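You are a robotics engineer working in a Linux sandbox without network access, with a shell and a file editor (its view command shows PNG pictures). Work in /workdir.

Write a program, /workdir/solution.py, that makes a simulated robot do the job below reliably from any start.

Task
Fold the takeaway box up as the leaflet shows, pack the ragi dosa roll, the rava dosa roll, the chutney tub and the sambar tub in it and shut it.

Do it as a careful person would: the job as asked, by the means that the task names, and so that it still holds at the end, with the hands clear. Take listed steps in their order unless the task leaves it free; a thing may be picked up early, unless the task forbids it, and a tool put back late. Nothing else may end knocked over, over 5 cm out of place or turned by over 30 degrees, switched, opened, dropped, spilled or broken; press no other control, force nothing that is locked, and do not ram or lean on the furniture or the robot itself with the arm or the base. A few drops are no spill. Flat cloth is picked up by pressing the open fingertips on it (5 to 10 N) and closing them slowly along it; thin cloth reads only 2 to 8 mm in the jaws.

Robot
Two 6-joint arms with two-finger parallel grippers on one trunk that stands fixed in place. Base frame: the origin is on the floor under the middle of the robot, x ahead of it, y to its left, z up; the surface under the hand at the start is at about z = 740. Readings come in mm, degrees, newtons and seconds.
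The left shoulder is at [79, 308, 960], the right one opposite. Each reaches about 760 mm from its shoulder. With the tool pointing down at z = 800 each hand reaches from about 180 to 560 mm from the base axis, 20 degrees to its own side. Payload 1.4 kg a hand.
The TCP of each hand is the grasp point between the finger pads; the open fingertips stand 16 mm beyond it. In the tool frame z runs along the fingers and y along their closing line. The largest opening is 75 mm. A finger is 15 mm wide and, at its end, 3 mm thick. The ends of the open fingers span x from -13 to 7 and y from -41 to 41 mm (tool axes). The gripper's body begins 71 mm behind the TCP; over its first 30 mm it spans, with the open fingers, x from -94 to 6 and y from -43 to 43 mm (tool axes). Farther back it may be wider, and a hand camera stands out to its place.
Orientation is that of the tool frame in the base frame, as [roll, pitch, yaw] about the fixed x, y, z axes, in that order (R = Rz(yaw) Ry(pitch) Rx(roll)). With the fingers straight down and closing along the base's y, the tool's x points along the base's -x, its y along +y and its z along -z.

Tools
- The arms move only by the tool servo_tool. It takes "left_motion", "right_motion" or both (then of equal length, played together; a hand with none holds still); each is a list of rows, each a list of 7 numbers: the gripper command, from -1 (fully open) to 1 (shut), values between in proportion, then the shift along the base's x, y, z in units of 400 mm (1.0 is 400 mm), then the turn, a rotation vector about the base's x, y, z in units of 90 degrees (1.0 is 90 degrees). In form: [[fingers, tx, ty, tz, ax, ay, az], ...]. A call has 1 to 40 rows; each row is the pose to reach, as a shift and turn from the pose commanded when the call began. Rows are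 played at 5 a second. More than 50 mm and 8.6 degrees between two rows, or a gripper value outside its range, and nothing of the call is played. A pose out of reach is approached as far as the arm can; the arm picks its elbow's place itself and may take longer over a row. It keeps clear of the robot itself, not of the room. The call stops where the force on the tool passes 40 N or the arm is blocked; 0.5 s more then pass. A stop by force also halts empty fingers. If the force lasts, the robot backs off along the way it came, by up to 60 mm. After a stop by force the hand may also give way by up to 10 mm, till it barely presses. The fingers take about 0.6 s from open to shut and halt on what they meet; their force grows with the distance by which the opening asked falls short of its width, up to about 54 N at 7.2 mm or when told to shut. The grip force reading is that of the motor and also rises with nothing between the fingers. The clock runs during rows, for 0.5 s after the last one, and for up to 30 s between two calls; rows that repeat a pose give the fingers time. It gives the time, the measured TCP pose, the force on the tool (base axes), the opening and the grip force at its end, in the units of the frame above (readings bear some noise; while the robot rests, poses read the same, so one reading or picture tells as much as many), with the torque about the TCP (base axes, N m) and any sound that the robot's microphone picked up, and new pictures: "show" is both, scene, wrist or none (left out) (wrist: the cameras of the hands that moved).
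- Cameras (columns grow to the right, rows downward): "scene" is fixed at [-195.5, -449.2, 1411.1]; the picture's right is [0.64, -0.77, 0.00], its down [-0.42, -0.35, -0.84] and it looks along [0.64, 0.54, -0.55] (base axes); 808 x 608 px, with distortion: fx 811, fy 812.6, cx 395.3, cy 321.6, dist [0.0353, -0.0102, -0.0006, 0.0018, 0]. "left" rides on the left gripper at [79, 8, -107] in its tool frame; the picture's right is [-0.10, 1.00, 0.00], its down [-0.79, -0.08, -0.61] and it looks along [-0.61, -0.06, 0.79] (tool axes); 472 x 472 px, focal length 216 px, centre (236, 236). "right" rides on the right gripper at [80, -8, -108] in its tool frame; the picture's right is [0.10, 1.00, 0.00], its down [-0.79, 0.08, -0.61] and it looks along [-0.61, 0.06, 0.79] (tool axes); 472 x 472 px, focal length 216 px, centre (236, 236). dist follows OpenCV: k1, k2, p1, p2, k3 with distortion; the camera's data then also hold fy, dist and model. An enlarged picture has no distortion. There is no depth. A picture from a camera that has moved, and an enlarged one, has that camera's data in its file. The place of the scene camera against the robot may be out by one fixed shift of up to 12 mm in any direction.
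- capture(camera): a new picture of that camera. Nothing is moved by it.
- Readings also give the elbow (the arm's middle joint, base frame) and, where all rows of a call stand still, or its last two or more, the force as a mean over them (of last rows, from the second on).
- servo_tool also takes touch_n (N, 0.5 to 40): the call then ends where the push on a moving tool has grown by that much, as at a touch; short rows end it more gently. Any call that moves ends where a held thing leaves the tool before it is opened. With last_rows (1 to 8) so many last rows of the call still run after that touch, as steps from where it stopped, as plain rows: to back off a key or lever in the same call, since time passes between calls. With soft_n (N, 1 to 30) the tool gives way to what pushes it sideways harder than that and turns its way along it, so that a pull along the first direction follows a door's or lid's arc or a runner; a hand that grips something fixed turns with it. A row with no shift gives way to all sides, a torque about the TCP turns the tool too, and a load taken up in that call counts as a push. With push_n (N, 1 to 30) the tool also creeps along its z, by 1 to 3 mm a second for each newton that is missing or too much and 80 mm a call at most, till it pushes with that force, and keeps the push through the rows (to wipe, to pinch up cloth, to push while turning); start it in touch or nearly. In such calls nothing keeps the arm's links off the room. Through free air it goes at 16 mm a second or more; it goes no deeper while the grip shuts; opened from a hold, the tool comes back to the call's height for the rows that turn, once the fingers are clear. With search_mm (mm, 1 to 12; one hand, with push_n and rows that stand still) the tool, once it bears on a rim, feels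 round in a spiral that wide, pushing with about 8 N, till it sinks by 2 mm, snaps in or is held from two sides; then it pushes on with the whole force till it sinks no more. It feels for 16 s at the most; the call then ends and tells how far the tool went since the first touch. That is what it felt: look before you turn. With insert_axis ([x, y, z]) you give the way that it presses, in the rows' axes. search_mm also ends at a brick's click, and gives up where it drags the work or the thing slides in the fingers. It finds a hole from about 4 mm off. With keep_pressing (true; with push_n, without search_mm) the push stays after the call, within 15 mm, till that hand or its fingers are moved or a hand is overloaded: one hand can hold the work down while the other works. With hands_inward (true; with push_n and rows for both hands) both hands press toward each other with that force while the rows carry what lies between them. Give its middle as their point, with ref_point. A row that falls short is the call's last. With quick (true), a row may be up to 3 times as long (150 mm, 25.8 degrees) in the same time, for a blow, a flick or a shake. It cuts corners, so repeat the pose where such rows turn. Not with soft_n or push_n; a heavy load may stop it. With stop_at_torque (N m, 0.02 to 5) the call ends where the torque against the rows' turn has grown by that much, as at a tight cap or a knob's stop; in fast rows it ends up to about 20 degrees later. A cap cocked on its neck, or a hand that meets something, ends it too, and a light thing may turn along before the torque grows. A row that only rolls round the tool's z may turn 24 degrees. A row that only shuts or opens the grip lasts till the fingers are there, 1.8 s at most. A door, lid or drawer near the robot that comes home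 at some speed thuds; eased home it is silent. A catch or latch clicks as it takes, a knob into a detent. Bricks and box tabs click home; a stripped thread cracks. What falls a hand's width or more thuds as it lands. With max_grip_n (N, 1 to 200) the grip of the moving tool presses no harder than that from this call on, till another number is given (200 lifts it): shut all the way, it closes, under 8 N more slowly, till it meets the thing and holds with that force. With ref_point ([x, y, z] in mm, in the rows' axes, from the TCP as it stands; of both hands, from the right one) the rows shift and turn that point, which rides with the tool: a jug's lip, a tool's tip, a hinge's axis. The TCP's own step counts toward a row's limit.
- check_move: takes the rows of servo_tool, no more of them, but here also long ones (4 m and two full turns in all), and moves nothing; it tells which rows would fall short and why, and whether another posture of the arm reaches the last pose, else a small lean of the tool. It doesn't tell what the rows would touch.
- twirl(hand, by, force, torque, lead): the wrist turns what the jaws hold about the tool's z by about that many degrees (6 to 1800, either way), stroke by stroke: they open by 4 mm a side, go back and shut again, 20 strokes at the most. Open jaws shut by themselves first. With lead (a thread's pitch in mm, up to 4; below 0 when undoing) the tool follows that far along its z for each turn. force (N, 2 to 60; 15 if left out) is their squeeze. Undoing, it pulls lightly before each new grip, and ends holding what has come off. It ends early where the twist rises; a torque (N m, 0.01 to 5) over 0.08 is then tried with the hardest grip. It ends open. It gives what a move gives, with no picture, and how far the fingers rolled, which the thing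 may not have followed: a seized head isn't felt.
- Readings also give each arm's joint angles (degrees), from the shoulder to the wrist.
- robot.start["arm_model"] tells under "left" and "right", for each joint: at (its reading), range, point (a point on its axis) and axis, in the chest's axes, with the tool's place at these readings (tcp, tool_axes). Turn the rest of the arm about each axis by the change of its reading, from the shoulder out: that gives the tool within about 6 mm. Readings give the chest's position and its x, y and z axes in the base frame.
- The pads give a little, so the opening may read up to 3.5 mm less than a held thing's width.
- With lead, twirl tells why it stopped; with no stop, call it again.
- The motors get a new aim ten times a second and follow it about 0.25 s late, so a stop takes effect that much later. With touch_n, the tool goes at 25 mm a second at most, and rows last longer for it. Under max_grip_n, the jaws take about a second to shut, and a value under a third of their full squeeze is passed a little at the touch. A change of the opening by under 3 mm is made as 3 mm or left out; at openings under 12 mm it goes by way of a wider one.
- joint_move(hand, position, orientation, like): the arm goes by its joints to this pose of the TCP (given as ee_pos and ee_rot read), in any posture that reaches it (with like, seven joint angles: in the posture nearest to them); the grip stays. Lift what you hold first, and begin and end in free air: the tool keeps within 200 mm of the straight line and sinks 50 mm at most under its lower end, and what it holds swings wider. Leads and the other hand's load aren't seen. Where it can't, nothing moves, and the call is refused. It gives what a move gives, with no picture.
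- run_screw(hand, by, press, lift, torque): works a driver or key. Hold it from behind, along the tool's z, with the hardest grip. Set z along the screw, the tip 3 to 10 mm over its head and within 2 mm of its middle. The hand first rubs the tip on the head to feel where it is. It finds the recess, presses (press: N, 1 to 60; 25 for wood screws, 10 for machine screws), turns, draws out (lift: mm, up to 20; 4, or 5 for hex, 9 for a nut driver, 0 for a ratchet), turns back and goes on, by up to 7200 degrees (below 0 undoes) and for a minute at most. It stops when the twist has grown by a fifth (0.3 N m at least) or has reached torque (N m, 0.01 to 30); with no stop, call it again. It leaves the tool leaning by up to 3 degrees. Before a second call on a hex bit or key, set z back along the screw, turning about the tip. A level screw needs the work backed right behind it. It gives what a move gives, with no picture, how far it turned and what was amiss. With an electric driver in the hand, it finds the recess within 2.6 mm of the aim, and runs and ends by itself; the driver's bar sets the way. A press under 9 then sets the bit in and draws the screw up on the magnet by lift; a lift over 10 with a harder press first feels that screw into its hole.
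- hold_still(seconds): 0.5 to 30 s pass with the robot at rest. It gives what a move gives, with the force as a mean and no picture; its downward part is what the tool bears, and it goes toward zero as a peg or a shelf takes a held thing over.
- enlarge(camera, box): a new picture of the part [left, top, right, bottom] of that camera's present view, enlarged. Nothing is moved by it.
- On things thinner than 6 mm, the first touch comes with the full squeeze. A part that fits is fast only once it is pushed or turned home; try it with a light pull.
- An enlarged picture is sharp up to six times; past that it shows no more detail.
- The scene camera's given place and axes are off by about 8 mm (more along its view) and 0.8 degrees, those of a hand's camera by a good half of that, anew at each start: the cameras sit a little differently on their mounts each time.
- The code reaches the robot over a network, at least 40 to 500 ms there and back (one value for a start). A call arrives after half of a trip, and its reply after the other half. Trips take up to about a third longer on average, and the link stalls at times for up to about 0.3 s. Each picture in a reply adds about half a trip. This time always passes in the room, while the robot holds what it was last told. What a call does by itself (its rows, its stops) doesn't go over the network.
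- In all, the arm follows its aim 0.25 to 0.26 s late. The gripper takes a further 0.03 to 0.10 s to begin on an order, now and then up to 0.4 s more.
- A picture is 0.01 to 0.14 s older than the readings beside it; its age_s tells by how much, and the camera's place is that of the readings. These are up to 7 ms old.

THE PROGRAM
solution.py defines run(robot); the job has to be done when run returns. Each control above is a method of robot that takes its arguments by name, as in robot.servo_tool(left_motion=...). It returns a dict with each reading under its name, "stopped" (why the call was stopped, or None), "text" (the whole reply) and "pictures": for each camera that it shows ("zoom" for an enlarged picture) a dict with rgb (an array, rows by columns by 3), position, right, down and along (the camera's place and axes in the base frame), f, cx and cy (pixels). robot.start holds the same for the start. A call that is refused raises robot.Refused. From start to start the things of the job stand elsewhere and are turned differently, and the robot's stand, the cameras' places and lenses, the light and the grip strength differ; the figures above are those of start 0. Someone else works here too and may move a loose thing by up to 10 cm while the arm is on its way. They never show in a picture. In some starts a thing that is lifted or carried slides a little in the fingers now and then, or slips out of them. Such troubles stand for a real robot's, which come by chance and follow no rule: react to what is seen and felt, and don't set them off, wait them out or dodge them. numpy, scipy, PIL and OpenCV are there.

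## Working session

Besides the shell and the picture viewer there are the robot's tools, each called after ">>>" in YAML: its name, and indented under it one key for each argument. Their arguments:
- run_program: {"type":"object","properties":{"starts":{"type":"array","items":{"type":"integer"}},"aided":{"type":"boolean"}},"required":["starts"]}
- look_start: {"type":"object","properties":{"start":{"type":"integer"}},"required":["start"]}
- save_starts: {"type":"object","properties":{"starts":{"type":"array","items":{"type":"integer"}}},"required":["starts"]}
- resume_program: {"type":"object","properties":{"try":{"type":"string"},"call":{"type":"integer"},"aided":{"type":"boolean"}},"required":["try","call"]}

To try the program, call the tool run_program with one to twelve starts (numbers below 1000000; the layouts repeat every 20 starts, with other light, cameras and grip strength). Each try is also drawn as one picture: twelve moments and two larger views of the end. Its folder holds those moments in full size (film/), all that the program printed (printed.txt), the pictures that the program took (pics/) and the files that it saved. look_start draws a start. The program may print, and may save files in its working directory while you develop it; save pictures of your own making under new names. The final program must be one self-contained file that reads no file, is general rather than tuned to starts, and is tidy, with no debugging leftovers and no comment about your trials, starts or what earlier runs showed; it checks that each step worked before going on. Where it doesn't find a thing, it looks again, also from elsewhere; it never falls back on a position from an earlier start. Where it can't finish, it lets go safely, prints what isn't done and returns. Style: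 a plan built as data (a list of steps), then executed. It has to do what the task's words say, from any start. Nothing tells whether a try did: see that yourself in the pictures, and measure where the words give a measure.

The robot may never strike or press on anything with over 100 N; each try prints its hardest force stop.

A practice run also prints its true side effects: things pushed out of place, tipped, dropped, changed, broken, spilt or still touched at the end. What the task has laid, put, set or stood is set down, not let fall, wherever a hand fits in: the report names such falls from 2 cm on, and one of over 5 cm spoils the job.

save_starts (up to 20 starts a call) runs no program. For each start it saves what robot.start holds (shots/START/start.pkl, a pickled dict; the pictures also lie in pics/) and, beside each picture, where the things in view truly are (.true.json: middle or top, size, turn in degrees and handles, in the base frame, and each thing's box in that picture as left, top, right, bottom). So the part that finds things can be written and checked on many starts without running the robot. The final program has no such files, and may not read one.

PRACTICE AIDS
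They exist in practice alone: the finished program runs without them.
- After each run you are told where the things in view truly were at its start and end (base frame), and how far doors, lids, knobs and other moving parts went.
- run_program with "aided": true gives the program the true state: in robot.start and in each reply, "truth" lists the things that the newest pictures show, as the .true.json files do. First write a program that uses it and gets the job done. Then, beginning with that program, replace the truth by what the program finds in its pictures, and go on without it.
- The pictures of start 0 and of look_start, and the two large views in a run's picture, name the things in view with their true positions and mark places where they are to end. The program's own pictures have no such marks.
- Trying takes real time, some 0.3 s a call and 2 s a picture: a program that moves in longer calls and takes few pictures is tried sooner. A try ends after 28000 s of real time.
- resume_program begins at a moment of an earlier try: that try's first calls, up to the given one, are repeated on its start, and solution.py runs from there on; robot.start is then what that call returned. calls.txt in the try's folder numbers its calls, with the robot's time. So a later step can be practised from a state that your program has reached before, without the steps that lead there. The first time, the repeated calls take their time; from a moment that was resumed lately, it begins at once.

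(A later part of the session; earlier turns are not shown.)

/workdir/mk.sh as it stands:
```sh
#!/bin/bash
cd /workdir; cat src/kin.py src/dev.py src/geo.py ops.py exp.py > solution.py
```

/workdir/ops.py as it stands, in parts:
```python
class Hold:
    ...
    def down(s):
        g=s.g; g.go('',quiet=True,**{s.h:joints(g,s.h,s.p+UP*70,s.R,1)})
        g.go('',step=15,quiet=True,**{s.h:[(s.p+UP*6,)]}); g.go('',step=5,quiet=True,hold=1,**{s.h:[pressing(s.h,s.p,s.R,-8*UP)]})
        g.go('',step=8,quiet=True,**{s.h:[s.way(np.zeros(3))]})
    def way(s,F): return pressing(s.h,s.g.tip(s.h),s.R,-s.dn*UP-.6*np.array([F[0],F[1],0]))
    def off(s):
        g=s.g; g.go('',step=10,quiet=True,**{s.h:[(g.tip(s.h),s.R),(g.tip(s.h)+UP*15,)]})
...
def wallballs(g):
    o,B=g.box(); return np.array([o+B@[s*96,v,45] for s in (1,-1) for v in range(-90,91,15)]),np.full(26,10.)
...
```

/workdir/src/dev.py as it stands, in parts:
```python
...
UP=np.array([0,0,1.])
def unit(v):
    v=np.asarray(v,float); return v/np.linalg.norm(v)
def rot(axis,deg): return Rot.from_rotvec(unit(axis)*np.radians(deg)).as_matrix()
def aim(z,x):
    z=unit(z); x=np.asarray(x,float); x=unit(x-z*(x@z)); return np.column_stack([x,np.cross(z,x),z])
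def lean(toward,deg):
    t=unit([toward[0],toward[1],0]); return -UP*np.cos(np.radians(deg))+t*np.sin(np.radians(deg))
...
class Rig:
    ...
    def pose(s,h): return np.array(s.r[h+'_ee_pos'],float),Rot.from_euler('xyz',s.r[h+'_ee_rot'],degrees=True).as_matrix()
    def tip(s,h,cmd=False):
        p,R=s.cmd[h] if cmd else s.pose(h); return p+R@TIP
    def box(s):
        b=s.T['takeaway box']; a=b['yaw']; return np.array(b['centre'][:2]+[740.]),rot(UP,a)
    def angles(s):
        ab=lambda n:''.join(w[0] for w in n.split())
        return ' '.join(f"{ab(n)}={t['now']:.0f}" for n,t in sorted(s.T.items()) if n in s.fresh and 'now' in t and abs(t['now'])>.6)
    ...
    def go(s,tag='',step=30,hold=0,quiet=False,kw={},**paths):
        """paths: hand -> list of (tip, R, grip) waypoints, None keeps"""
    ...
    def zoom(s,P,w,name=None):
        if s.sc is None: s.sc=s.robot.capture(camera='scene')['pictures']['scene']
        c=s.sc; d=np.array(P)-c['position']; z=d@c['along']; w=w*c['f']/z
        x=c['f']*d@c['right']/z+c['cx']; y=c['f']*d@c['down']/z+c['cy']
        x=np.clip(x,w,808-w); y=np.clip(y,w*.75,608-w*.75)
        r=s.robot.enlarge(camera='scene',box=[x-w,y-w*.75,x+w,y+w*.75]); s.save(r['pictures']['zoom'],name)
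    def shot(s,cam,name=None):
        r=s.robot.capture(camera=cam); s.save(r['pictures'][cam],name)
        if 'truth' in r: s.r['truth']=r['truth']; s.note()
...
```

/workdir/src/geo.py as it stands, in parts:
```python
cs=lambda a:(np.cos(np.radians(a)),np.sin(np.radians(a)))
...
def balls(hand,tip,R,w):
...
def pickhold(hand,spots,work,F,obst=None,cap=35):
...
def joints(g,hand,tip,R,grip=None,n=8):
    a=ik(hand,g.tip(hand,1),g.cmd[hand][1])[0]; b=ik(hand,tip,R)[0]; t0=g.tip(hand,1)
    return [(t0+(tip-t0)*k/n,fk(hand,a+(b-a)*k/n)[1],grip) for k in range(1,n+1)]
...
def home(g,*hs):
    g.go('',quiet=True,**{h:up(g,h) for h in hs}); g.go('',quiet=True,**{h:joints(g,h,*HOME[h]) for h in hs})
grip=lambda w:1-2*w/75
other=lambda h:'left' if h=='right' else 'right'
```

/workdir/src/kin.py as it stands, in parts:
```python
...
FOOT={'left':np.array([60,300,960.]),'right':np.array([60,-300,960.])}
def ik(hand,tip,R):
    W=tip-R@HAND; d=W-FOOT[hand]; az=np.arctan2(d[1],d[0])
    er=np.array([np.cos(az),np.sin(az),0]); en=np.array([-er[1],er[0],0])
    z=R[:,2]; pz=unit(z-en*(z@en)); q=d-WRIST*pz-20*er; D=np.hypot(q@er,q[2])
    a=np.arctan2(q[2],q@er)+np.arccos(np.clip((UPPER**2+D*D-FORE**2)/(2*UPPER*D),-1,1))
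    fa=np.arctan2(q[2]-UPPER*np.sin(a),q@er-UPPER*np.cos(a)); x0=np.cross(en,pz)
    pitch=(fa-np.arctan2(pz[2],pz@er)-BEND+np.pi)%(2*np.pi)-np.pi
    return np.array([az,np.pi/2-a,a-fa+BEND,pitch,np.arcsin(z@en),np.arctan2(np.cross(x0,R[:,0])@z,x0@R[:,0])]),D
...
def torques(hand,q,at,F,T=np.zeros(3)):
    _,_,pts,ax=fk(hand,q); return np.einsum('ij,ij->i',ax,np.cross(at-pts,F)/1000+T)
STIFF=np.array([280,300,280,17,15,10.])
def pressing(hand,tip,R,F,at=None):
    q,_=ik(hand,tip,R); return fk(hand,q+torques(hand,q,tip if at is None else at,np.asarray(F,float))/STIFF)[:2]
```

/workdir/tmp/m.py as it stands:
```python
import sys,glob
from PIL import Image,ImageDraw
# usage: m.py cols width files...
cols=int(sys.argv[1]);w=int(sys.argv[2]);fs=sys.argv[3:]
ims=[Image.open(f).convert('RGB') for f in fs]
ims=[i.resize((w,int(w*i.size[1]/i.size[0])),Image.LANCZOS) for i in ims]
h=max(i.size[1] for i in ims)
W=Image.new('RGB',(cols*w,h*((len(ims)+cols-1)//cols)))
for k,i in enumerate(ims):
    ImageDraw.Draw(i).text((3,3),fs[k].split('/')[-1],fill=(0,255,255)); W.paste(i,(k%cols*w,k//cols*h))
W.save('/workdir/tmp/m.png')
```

```bash
cd /workdir && cat >> ops.py <<'E'
def felt(g,h,at):
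    q=ik(h,g.tip(h),g.pose(h)[1])[0]; tau=(ik(h,g.tip(h,1),g.cmd[h][1])[0]-q)*STIFF
    J=np.array([torques(h,q,at,e) for e in np.eye(3)]).T; w=1/np.array([1,1,1,.2,.2,.2])
    return np.linalg.lstsq(J*w[:,None],tau*w,rcond=None)[0]
class Fold:
    """plane coords: x inward from hinge, z up"""
    def __init__(s,g,wh,H,N,names,spots,extra=(),dn=18,obst=None):
        s.g,s.wh,s.H,s.N,s.names=g,wh,H,N,names; A=np.cross(N,UP); s.z0=0; s.out=''
        def work(c):
            s.A=c*A; return [balls(wh,*pressing(wh,s.P(x,z)+s.Y(l)*w/2,s.R(l),N*f),w) for x,z,l,w,f in ((-62,0,8,75,0),(-50,0,8,75,10),(0,45,8,50,7),(40,10,8,20,0),*extra)]
        c=max((1,-1),key=lambda c:min(b[2] for b in work(c))); wk=work(c); print('margin',round(min(b[2] for b in wk)))
        s.ho=Hold(g,other(wh),*pickhold(other(wh),spots,wk,-dn*UP-N*6,obst),dn); s.ho.down(); s.o=g.box()[0]
    def R(s,l): return aim(lean(s.N,l),s.A)
    def Y(s,l): return s.N*cs(l)[0]+UP*cs(l)[1]
    def P(s,x,z): return s.H+s.N*x+UP*(z+s.z0)
    def fing(s,k=-1):
        y=s.g.pose(s.wh)[1][:,1]; return s.g.tip(s.wh)+k*y*np.sign(y@s.N)*s.g.r[s.wh+'_width']/2
    def xz(s,k=-1): t=s.fing(k)-s.H; return np.array([t@s.N,t[2]-s.z0])
    def F(s,k=-1): f=felt(s.g,s.wh,s.fing(k)); return np.array([f@s.N,f[2]])
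    def put(s,x,z,f=(0,0),w=75,l=8,k=-1,hold=0,step=8,say=True):
        g=s.g; c=s.P(x,z); F=s.N*f[0]+UP*f[1]
        g.go('',step=step,quiet=True,hold=hold,**{s.wh:[(*pressing(s.wh,c-k*s.Y(l)*w/2,s.R(l),F,c),grip(w))],s.ho.h:[s.ho.way(F)]})
        if say: s.out+=" |%.0f,%.0f F%.0f,%.0f:"%(*s.xz(k),*s.F(k))+'/'.join(f"{g.T[n]['now']:.0f}" for n in s.names)
    def track(s,x,z,w=75,l=8,k=-1,lo=(-3,-12),hi=(12,8),**kw):
        f=np.clip(s.F(k),lo,hi); s.put(x+.6*f[0],z,f,w,l,k,**kw)
    def say(s): print(s.out,(s.g.box()[0]-s.o)[:2]); s.out=''
    def land(s,x,l=8):
        g=s.g; g.go('',quiet=True,**{s.wh:joints(g,s.wh,s.P(x,90)+s.Y(l)*37.5,s.R(l),-1)})
        s.put(x,20,step=15,say=False); s.put(x,-4,hold=1,say=False); s.z0=s.xz()[1]
    def lift(s,r,Fn,angs):
        s.put(-r,0,(3,-1.5)); s.put(s.xz()[0],0,(Fn*.6,-2.5)); s.put(s.xz()[0],0,(Fn,-3)); a0=0
        for a in angs: s.put(s.xz()[0]+r*(cs(a0)[0]-cs(a)[0]),r*cs(a)[1],(Fn,0)); a0=a
    def done(s):
        s.ho.off(); home(s.g,s.wh,s.ho.h); print('rest',s.g.angles(),(s.g.box()[0]-s.o)[:2])
def frame(g):
    o,B=g.box(); return B[:,0],B[:,1],lambda u,v,z=0:o+B@np.array([u,v,z],float)
FW=('front wall','wall top','inner wall')
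def prefold(g,wh):
    U,V,W=frame(g); f=Fold(g,wh,W(0,-153),V,FW,[W(a,b,2) for a,b in ((0,-10),(0,10),(0,30))],obst=wallballs(g))
    f.land(-64); f.lift(54.5,8,(5,15,28,42,55)); f.say()
    x,z=f.xz(); f.put(x-6,z); f.put(-64,12); f.put(-64,2); f.put(-50,2,(3,0)); f.say()
    for x,z in ((-44,10),(-38,20),(-30,28),(-18,34),(-6,38),(6,40),(18,38)): f.track(x,z,50 if x>-20 else 75)
    f.say()
    for x,z in ((27,32),(34,24),(38,15),(40,8),(40,5)): f.track(x,z,8)
    f.say(); g.zoom(f.H,110)
    for x,z in ((36,25),(22,42),(0,50),(-20,50),(-30,90)): f.put(x,z,w=8,step=14,say=False)
    f.done()
E
cat > exp.py <<'E'
def run(robot):
    g=Rig(robot); home(g,'left','right'); print(g.box()[0],g.T['takeaway box']['yaw'],g.angles())
    prefold(g,'left')
    g.zoom(g.box()[0],200)
E
./mk.sh
```

```text
(no output)
```

>>> resume_program:
  try: "024_start5"
  call: 136
  aided: true

```text
start 5: the program ran to its end; ended at 398 s after 44 calls; force stops 0; side effects: none; picture: runs/027_start5/film.png
truly, at the start (base frame, mm): takeaway box middle [407.0, 28.0, 741.0], turned 161.0 degrees; ragi dosa roll middle [550.0, -489.0, 756.0], turned -71.0 degrees; takeaway box inside top [406.0, 26.0, 743.0], turned 161.0 degrees; rava dosa roll middle [568.0, -547.0, 756.0], turned -74.0 degrees; chutney tub middle [325.0, 354.0, 754.0], turned 168.0 degrees; sambar tub middle [636.0, 238.0, 754.0], turned 30.0 degrees; takeaway box lid middle [328.0, -200.0, 741.0], turned to 0.0 degrees (shut 90.0, open 0.0); takeaway box lid flap middle [290.0, -308.0, 741.0], turned to 0.0 degrees (shut 90.0, open 0.0); takeaway box left lid wing middle [428.0, -239.0, 741.0], turned to 0.0 degrees (shut 90.0, open 0.0); takeaway box right lid wing middle [224.0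, -168.0, 741.0], turned to 0.0 degrees (shut 90.0, open 0.0); takeaway box back wall middle [366.0, -89.0, 741.0], turned to -0.0 degrees (shut 90.0, open 0.0); takeaway box left back ear middle [478.0, -127.0, 742.0], turned to 0.0 degrees (shut 90.0, open 0.0); takeaway box right back ear middle [255.0, -50.0, 742.0], turned to 0.0 degrees (shut 90.0, open 0.0); takeaway box right front ear middle [335.0, 182.0, 741.0], turned to 0.0 degrees (shut 90.0, open 0.0); takeaway box left side middle [518.0, -11.0, 741.0], turned to -0.0 degrees (shut 90.0, open 0.0); takeaway box right side middle [295.0, 66.0, 741.0], turned to -0.0 degrees (shut 90.0, open 0.0)
truly, at the end (base frame, mm): takeaway box middle [389.0, 22.0, 741.0], turned 160.0 degrees; ragi dosa roll middle [550.0, -489.0, 756.0], turned -71.0 degrees; takeaway box inside top [388.0, 20.0, 743.0], turned 160.0 degrees; rava dosa roll middle [568.0, -547.0, 756.0], turned -74.0 degrees; chutney tub middle [325.0, 354.0, 754.0], turned 168.0 degrees; sambar tub middle [636.0, 238.0, 754.0], turned 30.0 degrees; takeaway box lid flap middle [267.0, -311.0, 742.0], turned to 0.2 degrees (shut 90.0, open 0.0); takeaway box left lid wing middle [406.0, -245.0, 742.0], turned to 0.2 degrees (shut 90.0, open 0.0); takeaway box lid middle [306.0, -205.0, 741.0], turned to -0.0 degrees (shut 90.0, open 0.0); takeaway box right front ear middle [355.0, 135.0, 775.0], turned to 86.5 degrees (shut 90.0, open 0.0); takeaway box inner wall middle [441.0, 164.0, 769.0], turned to 89.0 degrees (shut 90.0, open 0.0); takeaway box wall top middle [441.0, 165.0, 742.0], turned to 10.4 degrees (shut 90.0, open 0.0); takeaway box right lid wing middle [203.0, -171.0, 742.0], turned to 0.4 degrees (shut 90.0, open 0.0);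 takeaway box front wall middle [431.0, 137.0, 741.0], turned to -0.0 degrees (shut 90.0, open 0.0); takeaway box left back ear middle [421.0, -96.0, 775.0], turned to 79.2 degrees (shut 90.0, open 0.0); takeaway box back wall middle [346.0, -94.0, 741.0], turned to 0.0 degrees (shut 90.0, open 0.0)
truly, parts that move: takeaway box lid turns from 90 (shut) to 0 (open) degrees: 0 at the start, 0 to 0 on the way, -0 at the end; takeaway box lid flap turns from 90 (shut) to 0 (open) degrees: 0 at the start, 0 to 0.3 on the way, 0.2 at the end; takeaway box left lid wing turns from 90 (shut) to 0 (open) degrees: 0 at the start, 0 to 0.2 on the way, 0.2 at the end; takeaway box right lid wing turns from 90 (shut) to 0 (open) degrees: 0 at the start, 0 to 0.4 on the way, 0.4 at the end; takeaway box back wall turns from 90 (shut) to 0 (open) degrees: -0 at the start, -0 to 0.1 on the way, 0 at the end; takeaway box left back ear turns from 90 (shut) to 0 (open) degrees: 0 at the start, 0 to 79.3 on the way, 79.2 at the end; takeaway box right back ear turns from 90 (shut) to 0 (open) degrees: 0 at the start, 0 to 49.2 on the way, 49.2 at the end; takeaway box right front ear turns from 90 (shut) to 0 (open) degrees: 0 at the start, 0 to 86.5 on the way, 86.5 at the end
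[391.  23. 740.] 160.0 lbe=79 rfe=86
margin 67
hold right (1, 30, 90, 240, 35)
 |-55,1 F3,-2:0/-0/-0 |-50,1 F3,-4:0/-0/-0 |-48,1 F7,-4:0/-0/-0 |-48,5 F8,-1:2/0/-0 |-47,13 F8,2:4/2/2 |-44,25 F9,1:6/7/7 |-39,37 F9,-1:8/12/11 |-33,47 F9,-2:9/18/15 [0. 0.]
 |-41,47 F1,-0:-0/4/-0 |-66,13 F1,-2:-0/4/-0 |-66,3 F1,-2:-0/4/-0 |-49,2 F3,-0:-0/4/-1 [0. 0.]
 |-48,9 F5,1:2/6/1 |-44,22 F8,-0:3/11/6 |-36,31 F11,-3:0/21/15 |-26,38 F15,-8:-0/23/28 |20,35 F6,-3:2/26/94 |18,38 F3,-0:4/21/94 |19,38 F3,-1:4/21/94 [0. 0.]
  !!  377 stopped in row 2 (left hand): the held thing left the tool; the commanded pose i
 |31,35 F3,-5:-0/22/112 |38,25 F2,-6:-0/21/129 |44,15 F0,0:-0/21/146 |43,10 F-1,-3:-0/20/152 |41,8 F-1,-6:-0/21/154 [0. 0.]
rest iw=89 lbe=79 rfe=86 wt=10 [-2. -1.]
```

```bash
cd /workdir
python3 - <<'E'
s=open('/workdir/ops.py').read()
i=s.index('def prefold')
s=s[:i]+'''def prefold(g,wh):
    U,V,W=frame(g); f=Fold(g,wh,W(0,-153),V,FW,[W(a,b,2) for a,b in ((0,-10),(0,10),(0,30))],obst=wallballs(g))
    f.land(-64); f.lift(54.5,8,(5,15,28,42,55))
    f.put(f.xz()[0]+10,58,(7,0)); f.put(f.xz()[0]+11,68,(6,-1)); f.say()
    x,z=f.xz(); f.put(x-8,z); f.put(-66,30); f.put(-72,8,w=0,l=35,step=15); f.put(-48,5,w=0,l=35); f.say()
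    for x,z in ((-42,9),(-35,14),(-26,19),(-16,24),(-5,28),(7,30)): f.track(x,z,0,35,hi=(8,4))
    f.say()
    for x,z,l in ((18,29,25),(28,24,15),(36,16,8),(41,8,8),(42,5,8)): f.track(x,z,0,l,hi=(8,4))
    f.say(); g.zoom(f.H,110)
    for x,z in ((36,25),(22,42),(0,50),(-20,50),(-30,90)): f.put(x,z,w=0,step=14,say=False)
    f.done()
def rollover(g,wh):
    U,V,W=frame(g); f=Fold(g,wh,W(0,-96.5),V,FW+('right front ear',),[W(a,b,2) for a,b in ((0,20),(0,35),(0,50))],extra=((0,80,25,50,0),),obst=wallballs(g))
    f.land(-70); f.lift(55,12,(6,14,23,33)); f.say()
    return f
'''
open('/workdir/ops.py','w').write(s)
E
./mk.sh
```

```text
(no output)
```

>>> resume_program:
  try: "024_start5"
  call: 136
  aided: true

```text
start 5: the program ran to its end; ended at 399 s after 45 calls; force stops 0; side effects: none; picture: runs/028_start5/film.png
truly, at the start (base frame, mm): takeaway box middle [407.0, 28.0, 741.0], turned 161.0 degrees; ragi dosa roll middle [550.0, -489.0, 756.0], turned -71.0 degrees; takeaway box inside top [406.0, 26.0, 743.0], turned 161.0 degrees; rava dosa roll middle [568.0, -547.0, 756.0], turned -74.0 degrees; chutney tub middle [325.0, 354.0, 754.0], turned 168.0 degrees; sambar tub middle [636.0, 238.0, 754.0], turned 30.0 degrees; takeaway box lid middle [328.0, -200.0, 741.0], turned to 0.0 degrees (shut 90.0, open 0.0); takeaway box lid flap middle [290.0, -308.0, 741.0], turned to 0.0 degrees (shut 90.0, open 0.0); takeaway box left lid wing middle [428.0, -239.0, 741.0], turned to 0.0 degrees (shut 90.0, open 0.0); takeaway box right lid wing middle [224.0, -168.0, 741.0], turned to 0.0 degrees (shut 90.0, open 0.0); takeaway box back wall middle [366.0, -89.0, 741.0], turned to -0.0 degrees (shut 90.0, open 0.0);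 takeaway box left back ear middle [478.0, -127.0, 742.0], turned to 0.0 degrees (shut 90.0, open 0.0); takeaway box right back ear middle [255.0, -50.0, 742.0], turned to 0.0 degrees (shut 90.0, open 0.0); takeaway box right front ear middle [335.0, 182.0, 741.0], turned to 0.0 degrees (shut 90.0, open 0.0); takeaway box left side middle [518.0, -11.0, 741.0], turned to -0.0 degrees (shut 90.0, open 0.0); takeaway box right side middle [295.0, 66.0, 741.0], turned to -0.0 degrees (shut 90.0, open 0.0)
truly, at the end (base frame, mm): takeaway box middle [389.0, 20.0, 741.0], turned 160.0 degrees; ragi dosa roll middle [550.0, -489.0, 756.0], turned -71.0 degrees; takeaway box inside top [388.0, 18.0, 743.0], turned 160.0 degrees; rava dosa roll middle [568.0, -547.0, 756.0], turned -74.0 degrees; chutney tub middle [325.0, 354.0, 754.0], turned 168.0 degrees; sambar tub middle [636.0, 238.0, 754.0], turned 30.0 degrees; takeaway box lid flap middle [266.0, -313.0, 742.0], turned to 0.2 degrees (shut 90.0, open 0.0); takeaway box left lid wing middle [405.0, -247.0, 742.0], turned to 0.2 degrees (shut 90.0, open 0.0); takeaway box lid middle [305.0, -206.0, 742.0], turned to -0.0 degrees (shut 90.0, open 0.0); takeaway box inner wall middle [441.0, 161.0, 781.0], turned to 1.3 degrees (shut 90.0, open 0.0); takeaway box right front ear middle [355.0, 133.0, 775.0], turned to 87.6 degrees (shut 90.0, open 0.0); takeaway box wall top middle [441.0, 160.0, 752.0], turned to 80.0 degrees (shut 90.0, open 0.0); takeaway box right lid wing middle [203.0, -172.0, 742.0], turned to 0.4 degrees (shut 90.0, open 0.0); takeaway box front wall middle [432.0, 135.0, 745.0], turned to 7.6 degrees (shut 90.0, open 0.0); takeaway box left back ear middle [421.0, -97.0, 775.0], turned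 to 79.0 degrees (shut 90.0, open 0.0); takeaway box back wall middle [346.0, -96.0, 742.0], turned to 0.0 degrees (shut 90.0, open 0.0)
truly, parts that move: takeaway box lid turns from 90 (shut) to 0 (open) degrees: 0 at the start, 0 to 0 on the way, -0 at the end; takeaway box lid flap turns from 90 (shut) to 0 (open) degrees: 0 at the start, 0 to 0.3 on the way, 0.2 at the end; takeaway box left lid wing turns from 90 (shut) to 0 (open) degrees: 0 at the start, 0 to 0.2 on the way, 0.2 at the end; takeaway box right lid wing turns from 90 (shut) to 0 (open) degrees: 0 at the start, 0 to 0.4 on the way, 0.4 at the end; takeaway box back wall turns from 90 (shut) to 0 (open) degrees: -0 at the start, -0 to 0.1 on the way, 0 at the end; takeaway box left back ear turns from 90 (shut) to 0 (open) degrees: 0 at the start, 0 to 79.3 on the way, 79 at the end; takeaway box right back ear turns from 90 (shut) to 0 (open) degrees: 0 at the start, 0 to 49.2 on the way, 49.1 at the end; takeaway box right front ear turns from 90 (shut) to 0 (open) degrees: 0 at the start, 0 to 87.6 on the way, 87.6 at the end
[391.  23. 740.] 160.0 lbe=79 rfe=86
margin 67
hold right (1, 30, 90, 240, 35)
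 |-54,1 F3,-3:0/-0/-0 |-50,0 F4,-3:0/-0/-0 |-48,1 F7,-4:0/-0/-0 |-48,4 F8,1:2/-0/-0 |-47,13 F8,2:4/2/2 |-44,25 F9,1:6/7/6 |-39,37 F9,-0:8/12/11 |-34,46 F9,-2:9/19/15 |-26,59 F8,-1:14/25/15 |-14,67 F6,0:15/38/15 [0. 0.]
 |-22,67 F0,-1:1/15/-1 |-66,31 F0,-1:1/15/-1 |-73,8 F1,-1:1/15/-1 |-48,5 F0,0:1/15/-1 [0. 0.]
 |-46,8 F2,-0:2/15/0 |-43,11 F6,-1:-0/20/3 |-37,16 F13,-5:-0/25/5 |-9,22 F6,-2:0/50/13 |2,27 F3,0:16/45/8 |3,28 F6,-1:18/46/8 [0. 0.]
 |10,28 F10,-3:22/55/7 |12,20 F15,-3:13/80/5 |14,15 F17,-5:8/102/4 |19,7 F17,-7:-0/126/2 |20,6 F16,-10:-0/142/1 [-2. -3.]
rest fw=8 iw=1 lbe=79 rfe=88 wt=80 [-2. -3.]
```

```bash
cd /workdir && python3 - <<'E'
s=open('/workdir/ops.py').read()
i=s.index('def rollover')
s=s[:i]+'''def rollover(g,wh):
    U,V,W=frame(g); f=Fold(g,wh,W(0,-96.5),V,FW+('right front ear',),[W(a,b,2) for a,b in ((0,30),(0,45),(0,60))],extra=((0,40,25,75,0),),obst=wallballs(g))
    f.land(-70); f.put(-52,2,(5,0)); f.put(f.xz()[0],2,(12,0)); a0=5
    for a in (14,24,36): f.put(f.xz()[0]+55*(cs(a0)[0]-cs(a)[0]),55*cs(a)[1]-2,(12,0)); a0=a
    f.say(); x,z=f.xz(); f.put(x-8,z); f.put(-64,12); f.put(-62,2,l=28); f.put(-44,3,(2,0),l=28); f.say()
    for a in (15,28,42,56,70,82,90): f.track(-42*cs(a)[0]-1.5,42*cs(a)[1],l=28,hi=(14,5))
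    f.track(-1.5,42,l=28,hi=(14,5)); f.say(); g.zoom(f.P(0,40),110)
    for xi,zi,zo in ((36,68,42),(34,56,40),(33,46,36),(28,37,33),(20,31,30),(12,29,29),(7,29,29),(2,29,29)):
        w=np.hypot(xi+1.5,zi-zo); l=np.degrees(np.arctan2(zi-zo,xi+1.5))
        f.track(-1.5,zo,w,l,lo=(0,-12),hi=(16,3),hold=1); f.out+=f" w{g.r[wh+'_width']:.0f}"
    f.say(); g.zoom(f.P(0,40),110)
    f.put(-1.5,29,w=9,l=0); f.put(-16,29,w=40,l=0); f.put(-16,90,w=40,l=0); f.say(); f.done()
'''
open('/workdir/ops.py','w').write(s)
E
cat > exp.py <<'E'
def run(robot):
    g=Rig(robot); home(g,'left','right')
    rollover(g,'left')
    g.zoom(g.box()[0],200); g.shot('left')
E
./mk.sh
```

```text
(no output)
```

>>> resume_program:
  try: "028_start5"
  call: 180
  aided: true

```text
start 5: the program ran to its end; ended at 474 s after 45 calls; force stops 0; side effects: dosa box front is still touched; dosa box inner is still touched; picture: runs/029_start5/film.png
truly, at the start (base frame, mm): takeaway box middle [407.0, 28.0, 741.0], turned 161.0 degrees; ragi dosa roll middle [550.0, -489.0, 756.0], turned -71.0 degrees; takeaway box inside top [406.0, 26.0, 743.0], turned 161.0 degrees; rava dosa roll middle [568.0, -547.0, 756.0], turned -74.0 degrees; chutney tub middle [325.0, 354.0, 754.0], turned 168.0 degrees; sambar tub middle [636.0, 238.0, 754.0], turned 30.0 degrees; takeaway box lid middle [328.0, -200.0, 741.0], turned to 0.0 degrees (shut 90.0, open 0.0); takeaway box lid flap middle [290.0, -308.0, 741.0], turned to 0.0 degrees (shut 90.0, open 0.0); takeaway box left lid wing middle [428.0, -239.0, 741.0], turned to 0.0 degrees (shut 90.0, open 0.0); takeaway box right lid wing middle [224.0, -168.0, 741.0], turned to 0.0 degrees (shut 90.0, open 0.0); takeaway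 box back wall middle [366.0, -89.0, 741.0], turned to -0.0 degrees (shut 90.0, open 0.0); takeaway box left back ear middle [478.0, -127.0, 742.0], turned to 0.0 degrees (shut 90.0, open 0.0); takeaway box right back ear middle [255.0, -50.0, 742.0], turned to 0.0 degrees (shut 90.0, open 0.0); takeaway box right front ear middle [335.0, 182.0, 741.0], turned to 0.0 degrees (shut 90.0, open 0.0); takeaway box left side middle [518.0, -11.0, 741.0], turned to -0.0 degrees (shut 90.0, open 0.0); takeaway box right side middle [295.0, 66.0, 741.0], turned to -0.0 degrees (shut 90.0, open 0.0)
truly, at the end (base frame, mm): takeaway box middle [332.0, 260.0, 825.0], turned 180.0 degrees; ragi dosa roll middle [550.0, -489.0, 756.0], turned -71.0 degrees; takeaway box inside top [332.0, 258.0, 826.0], turned 180.0 degrees; rava dosa roll middle [568.0, -547.0, 756.0], turned -74.0 degrees; chutney tub middle [325.0, 354.0, 754.0], turned 168.0 degrees; sambar tub middle [636.0, 238.0, 754.0], turned 30.0 degrees; takeaway box inner wall middle [333.0, 322.0, 909.0], turned to 7.5 degrees (shut 90.0, open 0.0); takeaway box wall top middle [333.0, 351.0, 912.0], turned to 93.7 degrees (shut 90.0, open 0.0); takeaway box front wall middle [333.0, 353.0, 885.0], turned to 64.3 degrees (shut 90.0, open 0.0); takeaway box right front ear middle [266.0, 330.0, 883.0], turned to 104.3 degrees (shut 90.0, open 0.0); takeaway box right side middle [237.0, 251.0, 849.0], turned to 81.7 degrees (shut 90.0, open 0.0); takeaway box left side middle [425.0, 250.0, 850.0], turned to 87.0 degrees (shut 90.0, open 0.0); takeaway box left back ear middle [396.0, 155.0, 816.0], turned to 75.6 degrees (shut 90.0, open 0.0); takeaway box right back ear middle [258.0, 145.0, 813.0], turned to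 49.2 degrees (shut 90.0, open 0.0); takeaway box back wall middle [331.0, 144.0, 784.0], turned to 5.8 degrees (shut 90.0, open 0.0); takeaway box lid flap middle [329.0, -84.0, 745.0], turned to 0.6 degrees (shut 90.0, open 0.0)
truly, parts that move: takeaway box lid turns from 90 (shut) to 0 (open) degrees: 0 at the start, 0 to 0 on the way, -0 at the end; takeaway box lid flap turns from 90 (shut) to 0 (open) degrees: 0 at the start, 0 to 0.6 on the way, 0.6 at the end; takeaway box left lid wing turns from 90 (shut) to 0 (open) degrees: 0 at the start, 0 to 0.2 on the way, 0.2 at the end; takeaway box right lid wing turns from 90 (shut) to 0 (open) degrees: 0 at the start, 0 to 0.4 on the way, 0.4 at the end; takeaway box back wall turns from 90 (shut) to 0 (open) degrees: -0 at the start, -0 to 10 on the way, 5.8 at the end; takeaway box left back ear turns from 90 (shut) to 0 (open) degrees: 0 at the start, 0 to 79.3 on the way, 75.6 at the end; takeaway box right back ear turns from 90 (shut) to 0 (open) degrees: 0 at the start, 0 to 50.1 on the way, 49.2 at the end; takeaway box right front ear turns from 90 (shut) to 0 (open) degrees: 0 at the start, 0 to 132.7 on the way, 104.3 at the end
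margin 70
hold right (0, 15, 60, 120, 35)
 |-47,2 F3,0:8/80/1/88 |-43,4 F11,-3:11/80/1/88 |-41,12 F12,-1:19/80/1/88 |-36,22 F12,-2:31/80/1/88 |-20,32 F9,-3:57/80/1/88 [0. 0.]
 |-29,32 F0,0:51/78/1/88 |-65,13 F0,-2:32/78/1/88 |-62,3 F0,-2:32/78/1/88 |-40,5 F1,-1:32/78/1/88 [0. 0.]
 |-40,10 F-0,1:32/78/1/88 |-38,19 F-1,1:32/78/1/88 |-34,28 F-0,1:40/78/1/88 |-28,34 F1,0:49/78/1/88 |-17,40 F2,-0:62/78/1/88 |-10,41 F4,-1:70/77/1/89 |-3,41 F5,-1:79/73/1/99 |2,42 F5,-1:86/67/1/107 [0. 0.]
 |-15,37 F10,-4:60/89/8/93 w58 |-8,39 F13,-9:68/89/7/106 w58 |-3,39 F13,-17:75/89/7/117 w58 |1,39 F10,-22:81/89/8/127 w58 |1,38 F4,-25:84/90/8/133 w58 |-5,37 F-2,-25:82/93/8/132 w58 |-9,37 F-7,-25:81/93/9/131 w58 |-11,37 F-7,-24:79/94/10/129 w58 [0. 0.]
 |-10,39 F-6,-16:78/93/11/128 |-9,39 F-6,-15:78/93/11/128 |-10,79 F-4,13:71/92/10/116 [2. 2.]
rest bw=6 fw=64 iw=8 lbe=76 lfe=87 ls=87 rbe=49 rfe=104 rs=82 wt=94 [-60. 241.]
```

```bash
cd /workdir && python3 - <<'E'
s=open('/workdir/ops.py').read()
s=s.replace("for a in (15,28,42,56,70,82,90): f.track(-42*cs(a)[0]-1.5,42*cs(a)[1],l=28,hi=(14,5))\n    f.track(-1.5,42,l=28,hi=(14,5))","for a in (28,45,60,75,85): f.track(-42*cs(a)[0]-1.5,42*cs(a)[1],l=min(a,47),hi=(14,5))\n    f.track(-3,42,l=47,hi=(14,5))")
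s=s.replace("((36,68,42),(34,56,40),","((40,84,42),(36,70,42),(34,58,40),")
open('/workdir/ops.py','w').write(s)
E
./mk.sh
```

```text
(no output)
```

>>> resume_program:
  try: "028_start5"
  call: 180
  aided: true

```text
start 5: the program ran to its end; ended at 476 s after 44 calls; force stops 6, the hardest at 43 N; side effects: none; picture: runs/030_start5/film.png
truly, at the start (base frame, mm): takeaway box middle [407.0, 28.0, 741.0], turned 161.0 degrees; ragi dosa roll middle [550.0, -489.0, 756.0], turned -71.0 degrees; takeaway box inside top [406.0, 26.0, 743.0], turned 161.0 degrees; rava dosa roll middle [568.0, -547.0, 756.0], turned -74.0 degrees; chutney tub middle [325.0, 354.0, 754.0], turned 168.0 degrees; sambar tub middle [636.0, 238.0, 754.0], turned 30.0 degrees; takeaway box lid middle [328.0, -200.0, 741.0], turned to 0.0 degrees (shut 90.0, open 0.0); takeaway box lid flap middle [290.0, -308.0, 741.0], turned to 0.0 degrees (shut 90.0, open 0.0); takeaway box left lid wing middle [428.0, -239.0, 741.0], turned to 0.0 degrees (shut 90.0, open 0.0); takeaway box right lid wing middle [224.0, -168.0, 741.0], turned to 0.0 degrees (shut 90.0, open 0.0); takeaway box back wall middle [366.0, -89.0, 741.0], turned to -0.0 degrees (shut 90.0, open 0.0); takeaway box left back ear middle [478.0, -127.0, 742.0], turned to 0.0 degrees (shut 90.0, open 0.0); takeaway box right back ear middle [255.0, -50.0, 742.0], turned to 0.0 degrees (shut 90.0, open 0.0); takeaway box right front ear middle [335.0, 182.0, 741.0], turned to 0.0 degrees (shut 90.0, open 0.0); takeaway box left side middle [518.0, -11.0, 741.0], turned to -0.0 degrees (shut 90.0, open 0.0); takeaway box right side middle [295.0, 66.0, 741.0], turned to -0.0 degrees (shut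 90.0, open 0.0)
truly, at the end (base frame, mm): takeaway box middle [385.0, 18.0, 741.0], turned 161.0 degrees; ragi dosa roll middle [550.0, -489.0, 756.0], turned -71.0 degrees; takeaway box inside top [384.0, 16.0, 743.0], turned 161.0 degrees; rava dosa roll middle [568.0, -547.0, 756.0], turned -74.0 degrees; chutney tub middle [325.0, 354.0, 754.0], turned 168.0 degrees; sambar tub middle [636.0, 238.0, 754.0], turned 30.0 degrees; takeaway box lid flap middle [269.0, -318.0, 742.0], turned to 0.2 degrees (shut 90.0, open 0.0); takeaway box left lid wing middle [407.0, -249.0, 742.0], turned to 0.2 degrees (shut 90.0, open 0.0); takeaway box lid middle [306.0, -211.0, 741.0], turned to -0.0 degrees (shut 90.0, open 0.0); takeaway box right front ear middle [351.0, 129.0, 774.0], turned to 87.9 degrees (shut 90.0, open 0.0); takeaway box wall top middle [426.0, 137.0, 786.0], turned to 81.0 degrees (shut 90.0, open 0.0); takeaway box inner wall middle [419.0, 116.0, 805.0], turned to 7.0 degrees (shut 90.0, open 0.0); takeaway box right lid wing middle [203.0, -179.0, 742.0], turned to 0.4 degrees (shut 90.0, open 0.0); takeaway box front wall middle [422.0, 124.0, 763.0], turned to 52.2 degrees (shut 90.0, open 0.0); takeaway box left back ear middle [420.0, -101.0, 775.0], turned to 75.0 degrees (shut 90.0, open 0.0); takeaway box back wall middle [345.0, -99.0, 741.0], turned to 0.0 degrees (shut 90.0, open 0.0)
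truly, parts that move: takeaway box lid turns from 90 (shut) to 0 (open) degrees: 0 at the start, 0 to 0 on the way, -0 at the end; takeaway box lid flap turns from 90 (shut) to 0 (open) degrees: 0 at the start, 0 to 0.2 on the way, 0.2 at the end; takeaway box left lid wing turns from 90 (shut) to 0 (open) degrees: 0 at the start, 0 to 0.2 on the way, 0.2 at the end; takeaway box right lid wing turns from 90 (shut) to 0 (open) degrees: 0 at the start, 0 to 0.4 on the way, 0.4 at the end; takeaway box back wall turns from 90 (shut) to 0 (open) degrees: -0 at the start, -0 to 0.2 on the way, 0 at the end; takeaway box left back ear turns from 90 (shut) to 0 (open) degrees: 0 at the start, 0 to 79 on the way, 75 at the end; takeaway box right back ear turns from 90 (shut) to 0 (open) degrees: 0 at the start, 0 to 49.1 on the way, 49 at the end; takeaway box right front ear turns from 90 (shut) to 0 (open) degrees: 0 at the start, 0 to 124.5 on the way, 87.9 at the end
margin 70
hold right (0, 15, 60, 120, 35)
 |-46,3 F3,-2:8/80/1/88 |-43,4 F11,-3:10/80/1/88 |-41,12 F12,-1:18/80/1/88 |-37,22 F12,-2:30/80/1/88 |-24,32 F10,-3:52/80/1/88 [0. 0.]
 |-32,32 F0,-0:48/78/1/88 |-65,14 F0,-2:32/78/1/88 |-62,4 F1,-2:32/78/1/88 |-39,5 F1,-1:32/78/1/88 [0. 0.]
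 |-37,19 F-0,-0:32/78/1/88 |-33,29 F1,-0:40/78/1/88 |-26,35 F3,-0:49/78/1/88 |-13,39 F4,0:66/78/1/88 |-4,42 F5,-0:78/73/1/99 |-1,42 F6,-1:83/70/1/104 [0. 0.]
  !!  453 stopped in row 2 (left hand): the force on the tool passed its limit at 40 N (th
  !!  455 stopped in row 6 (left hand): the force on the tool passed its limit at 42 N (th
  !!  457 stopped in row 6 (left hand): the force on the tool passed its limit at 42 N (th
  !!  459 stopped in row 6 (left hand): the force on the tool passed its limit at 43 N (th
 |5,44 F5,-1:92/64/0/115 w59 |5,44 F3,-2:93/63/-0/115 w47 |5,45 F3,-6:93/67/5/120 w40 |6,46 F4,-19:93/68/12/123 w36 |6,44 F3,-26:92/68/19/124 w33 |3,53 F0,0:90/77/12/120 w32 |7,54 F0,0:91/85/5/119 w13 |5,55 F0,0:89/88/4/116 w10 |-1,54 F0,0:76/98/4/98 w3 [-2. -1.]
  !!  462 stopped in row 5 (left hand): the force on the tool passed its limit at 42 N (th
  !!  464 stopped in row 5 (left hand): the force on the tool passed its limit at 43 N (th
 |-12,54 F0,0:71/97/6/92 |-41,58 F0,0:70/98/5/90 |-12,80 F-1,14:52/81/7/88 [-6. -1.]
rest fw=52 iw=7 lbe=75 rfe=88 wt=81 [-7. -1.]
```

```bash
cd /workdir && python3 tmp/m.py 2 620 runs/030_start5/v01_.png runs/030_start5/v02_.png runs/030_start5/v03_.png runs/030_start5/v04_.png
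```

```text
(no output)
```

View /workdir/tmp/m.png

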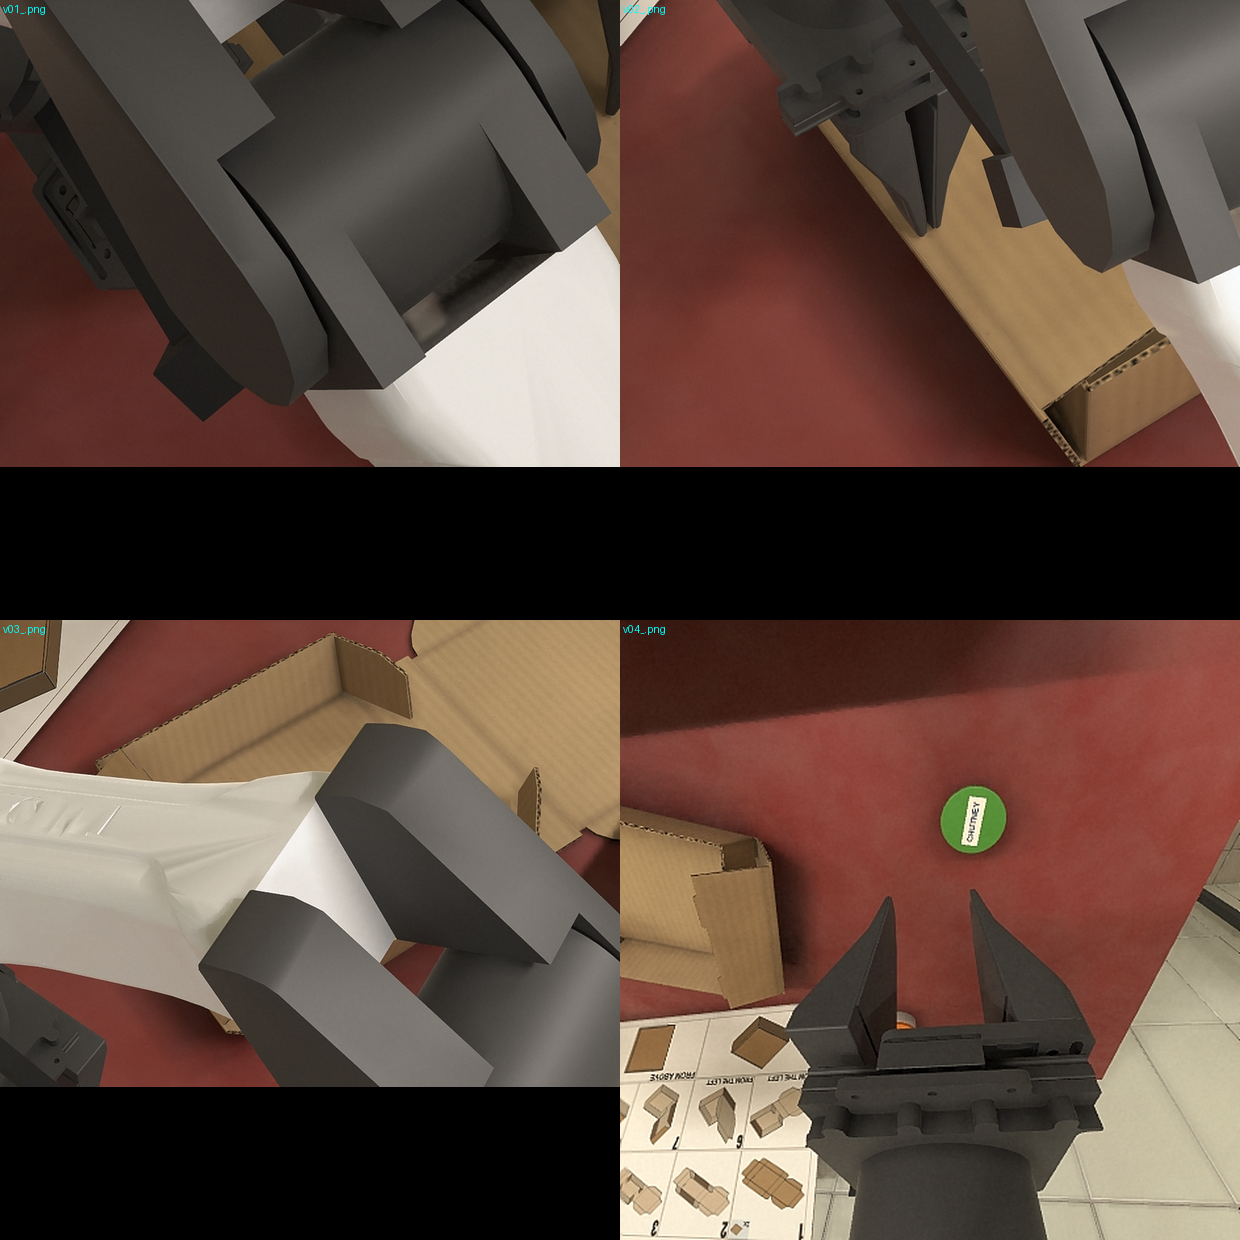

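```bash
cd /workdir
python3 - <<'E'
s=open('/workdir/ops.py').read()
s+='''
def side2(g,s,wh,v,top=169):
    U,V,W=frame(g); sd='right' if s>0 else 'left'; vs=np.sign((FOOT[other(wh)]-W(0,0))@V)
    f=Fold(g,wh,W(91.6*s,v),-s*U,(sd+' side',),[W(a*s,v+b*vs,2) for a,b in ((-10,20),(-25,20),(-10,45),(-25,45),(-40,20),(-40,45),(-40,70))],dn=18)
    f.land(-62); f.lift(53,13,(6,14,23,33)); f.say()
    x,z=f.xz(); f.put(x-4,z,say=False); f.put(-67,14,say=False); f.put(-66,2,say=False); f.put(-52,2,(5,0)); f.put(f.xz()[0],2,(13,0)); a0=10
    for a in (25,40): f.put(f.xz()[0]+53*(cs(a0)[0]-cs(a)[0]),53*cs(a)[1]-10,(13,0)); a0=a
    for a in (55,72,90,108,124): f.track(-42*cs(a)[0]-1.5,42*cs(a)[1],75 if a<80 else 40,hi=(12,4))
    f.say()
    for a in (138,150,160,top,top): f.track(-45*cs(a)[0],45*cs(a)[1]+3,25,lo=(0,-24),hi=(6,0))
    f.say()
    for a in (140,115,90): f.put(-45*cs(a)[0]-3,45*cs(a)[1]+4,w=25,step=14,say=False)
    f.put(-14,42,w=35,say=False); f.put(-14,80,w=35,step=20,say=False); f.done()
def drag1(g,h,goal,yaw,v=30,f=14):
    o,B=g.box(); y0=g.T['takeaway box']['yaw']; dy=(yaw-y0+180)%360-180; goal=np.array([*goal,740.])
    at=lambda k:o+(goal-o)*k+rot(UP,y0+dy*k)@[0,v,3]
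    R0=max((aim(-UP,[*cs(ca),0]) for ca in range(0,360,15)),key=lambda R:min(balls(h,at(k)+UP*z,rot(UP,dy*k)@R,75)[2] for k in (0,1) for z in (0,60)))
    g.go('',quiet=True,**{h:joints(g,h,at(0)+UP*80,R0,-1)})
    g.go('',quiet=True,step=12,hold=1,**{h:[(at(0)+UP*3,),pressing(h,at(0),R0,-f*UP)]})
    z=UP*(g.tip(h)[2]-743); n=max(2,int(np.linalg.norm(at(1)-at(0))/12),int(abs(dy)/4)); d=unit(at(1)-at(0))
    g.go('',quiet=True,step=12,hold=1,**{h:[pressing(h,at(k/n)+z,rot(UP,dy*k/n)@R0,-f*UP+.5*f*d) for k in range(1,n+1)]})
    print('drag',g.tip(h)-at(1),g.box()[0]-goal,g.T['takeaway box']['yaw']-yaw,felt(g,h,g.tip(h)))
    g.go('',quiet=True,step=10,**{h:[(g.tip(h),g.pose(h)[1]),(g.tip(h)+UP*20,)]}); home(g,h); print('dragged',g.box()[0][:2],g.T['takeaway box']['yaw'])
'''
open('/workdir/ops.py','w').write(s)
E
cat > exp.py <<'E'
def run(robot):
    g=Rig(robot); home(g,'left','right')
    drag1(g,'right',(380,10),145)
    side2(g,1,'left',-30); g.shot('left'); g.shot('right')
    side2(g,-1,'right',50); g.shot('left'); g.shot('right')
    drag1(g,'right',(380,30),178,v=0)
    g.shot('left'); g.shot('right'); print(g.angles()); g.shot('scene'); print(g.angles())
E
./mk.sh
```

```text
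(no output)
```

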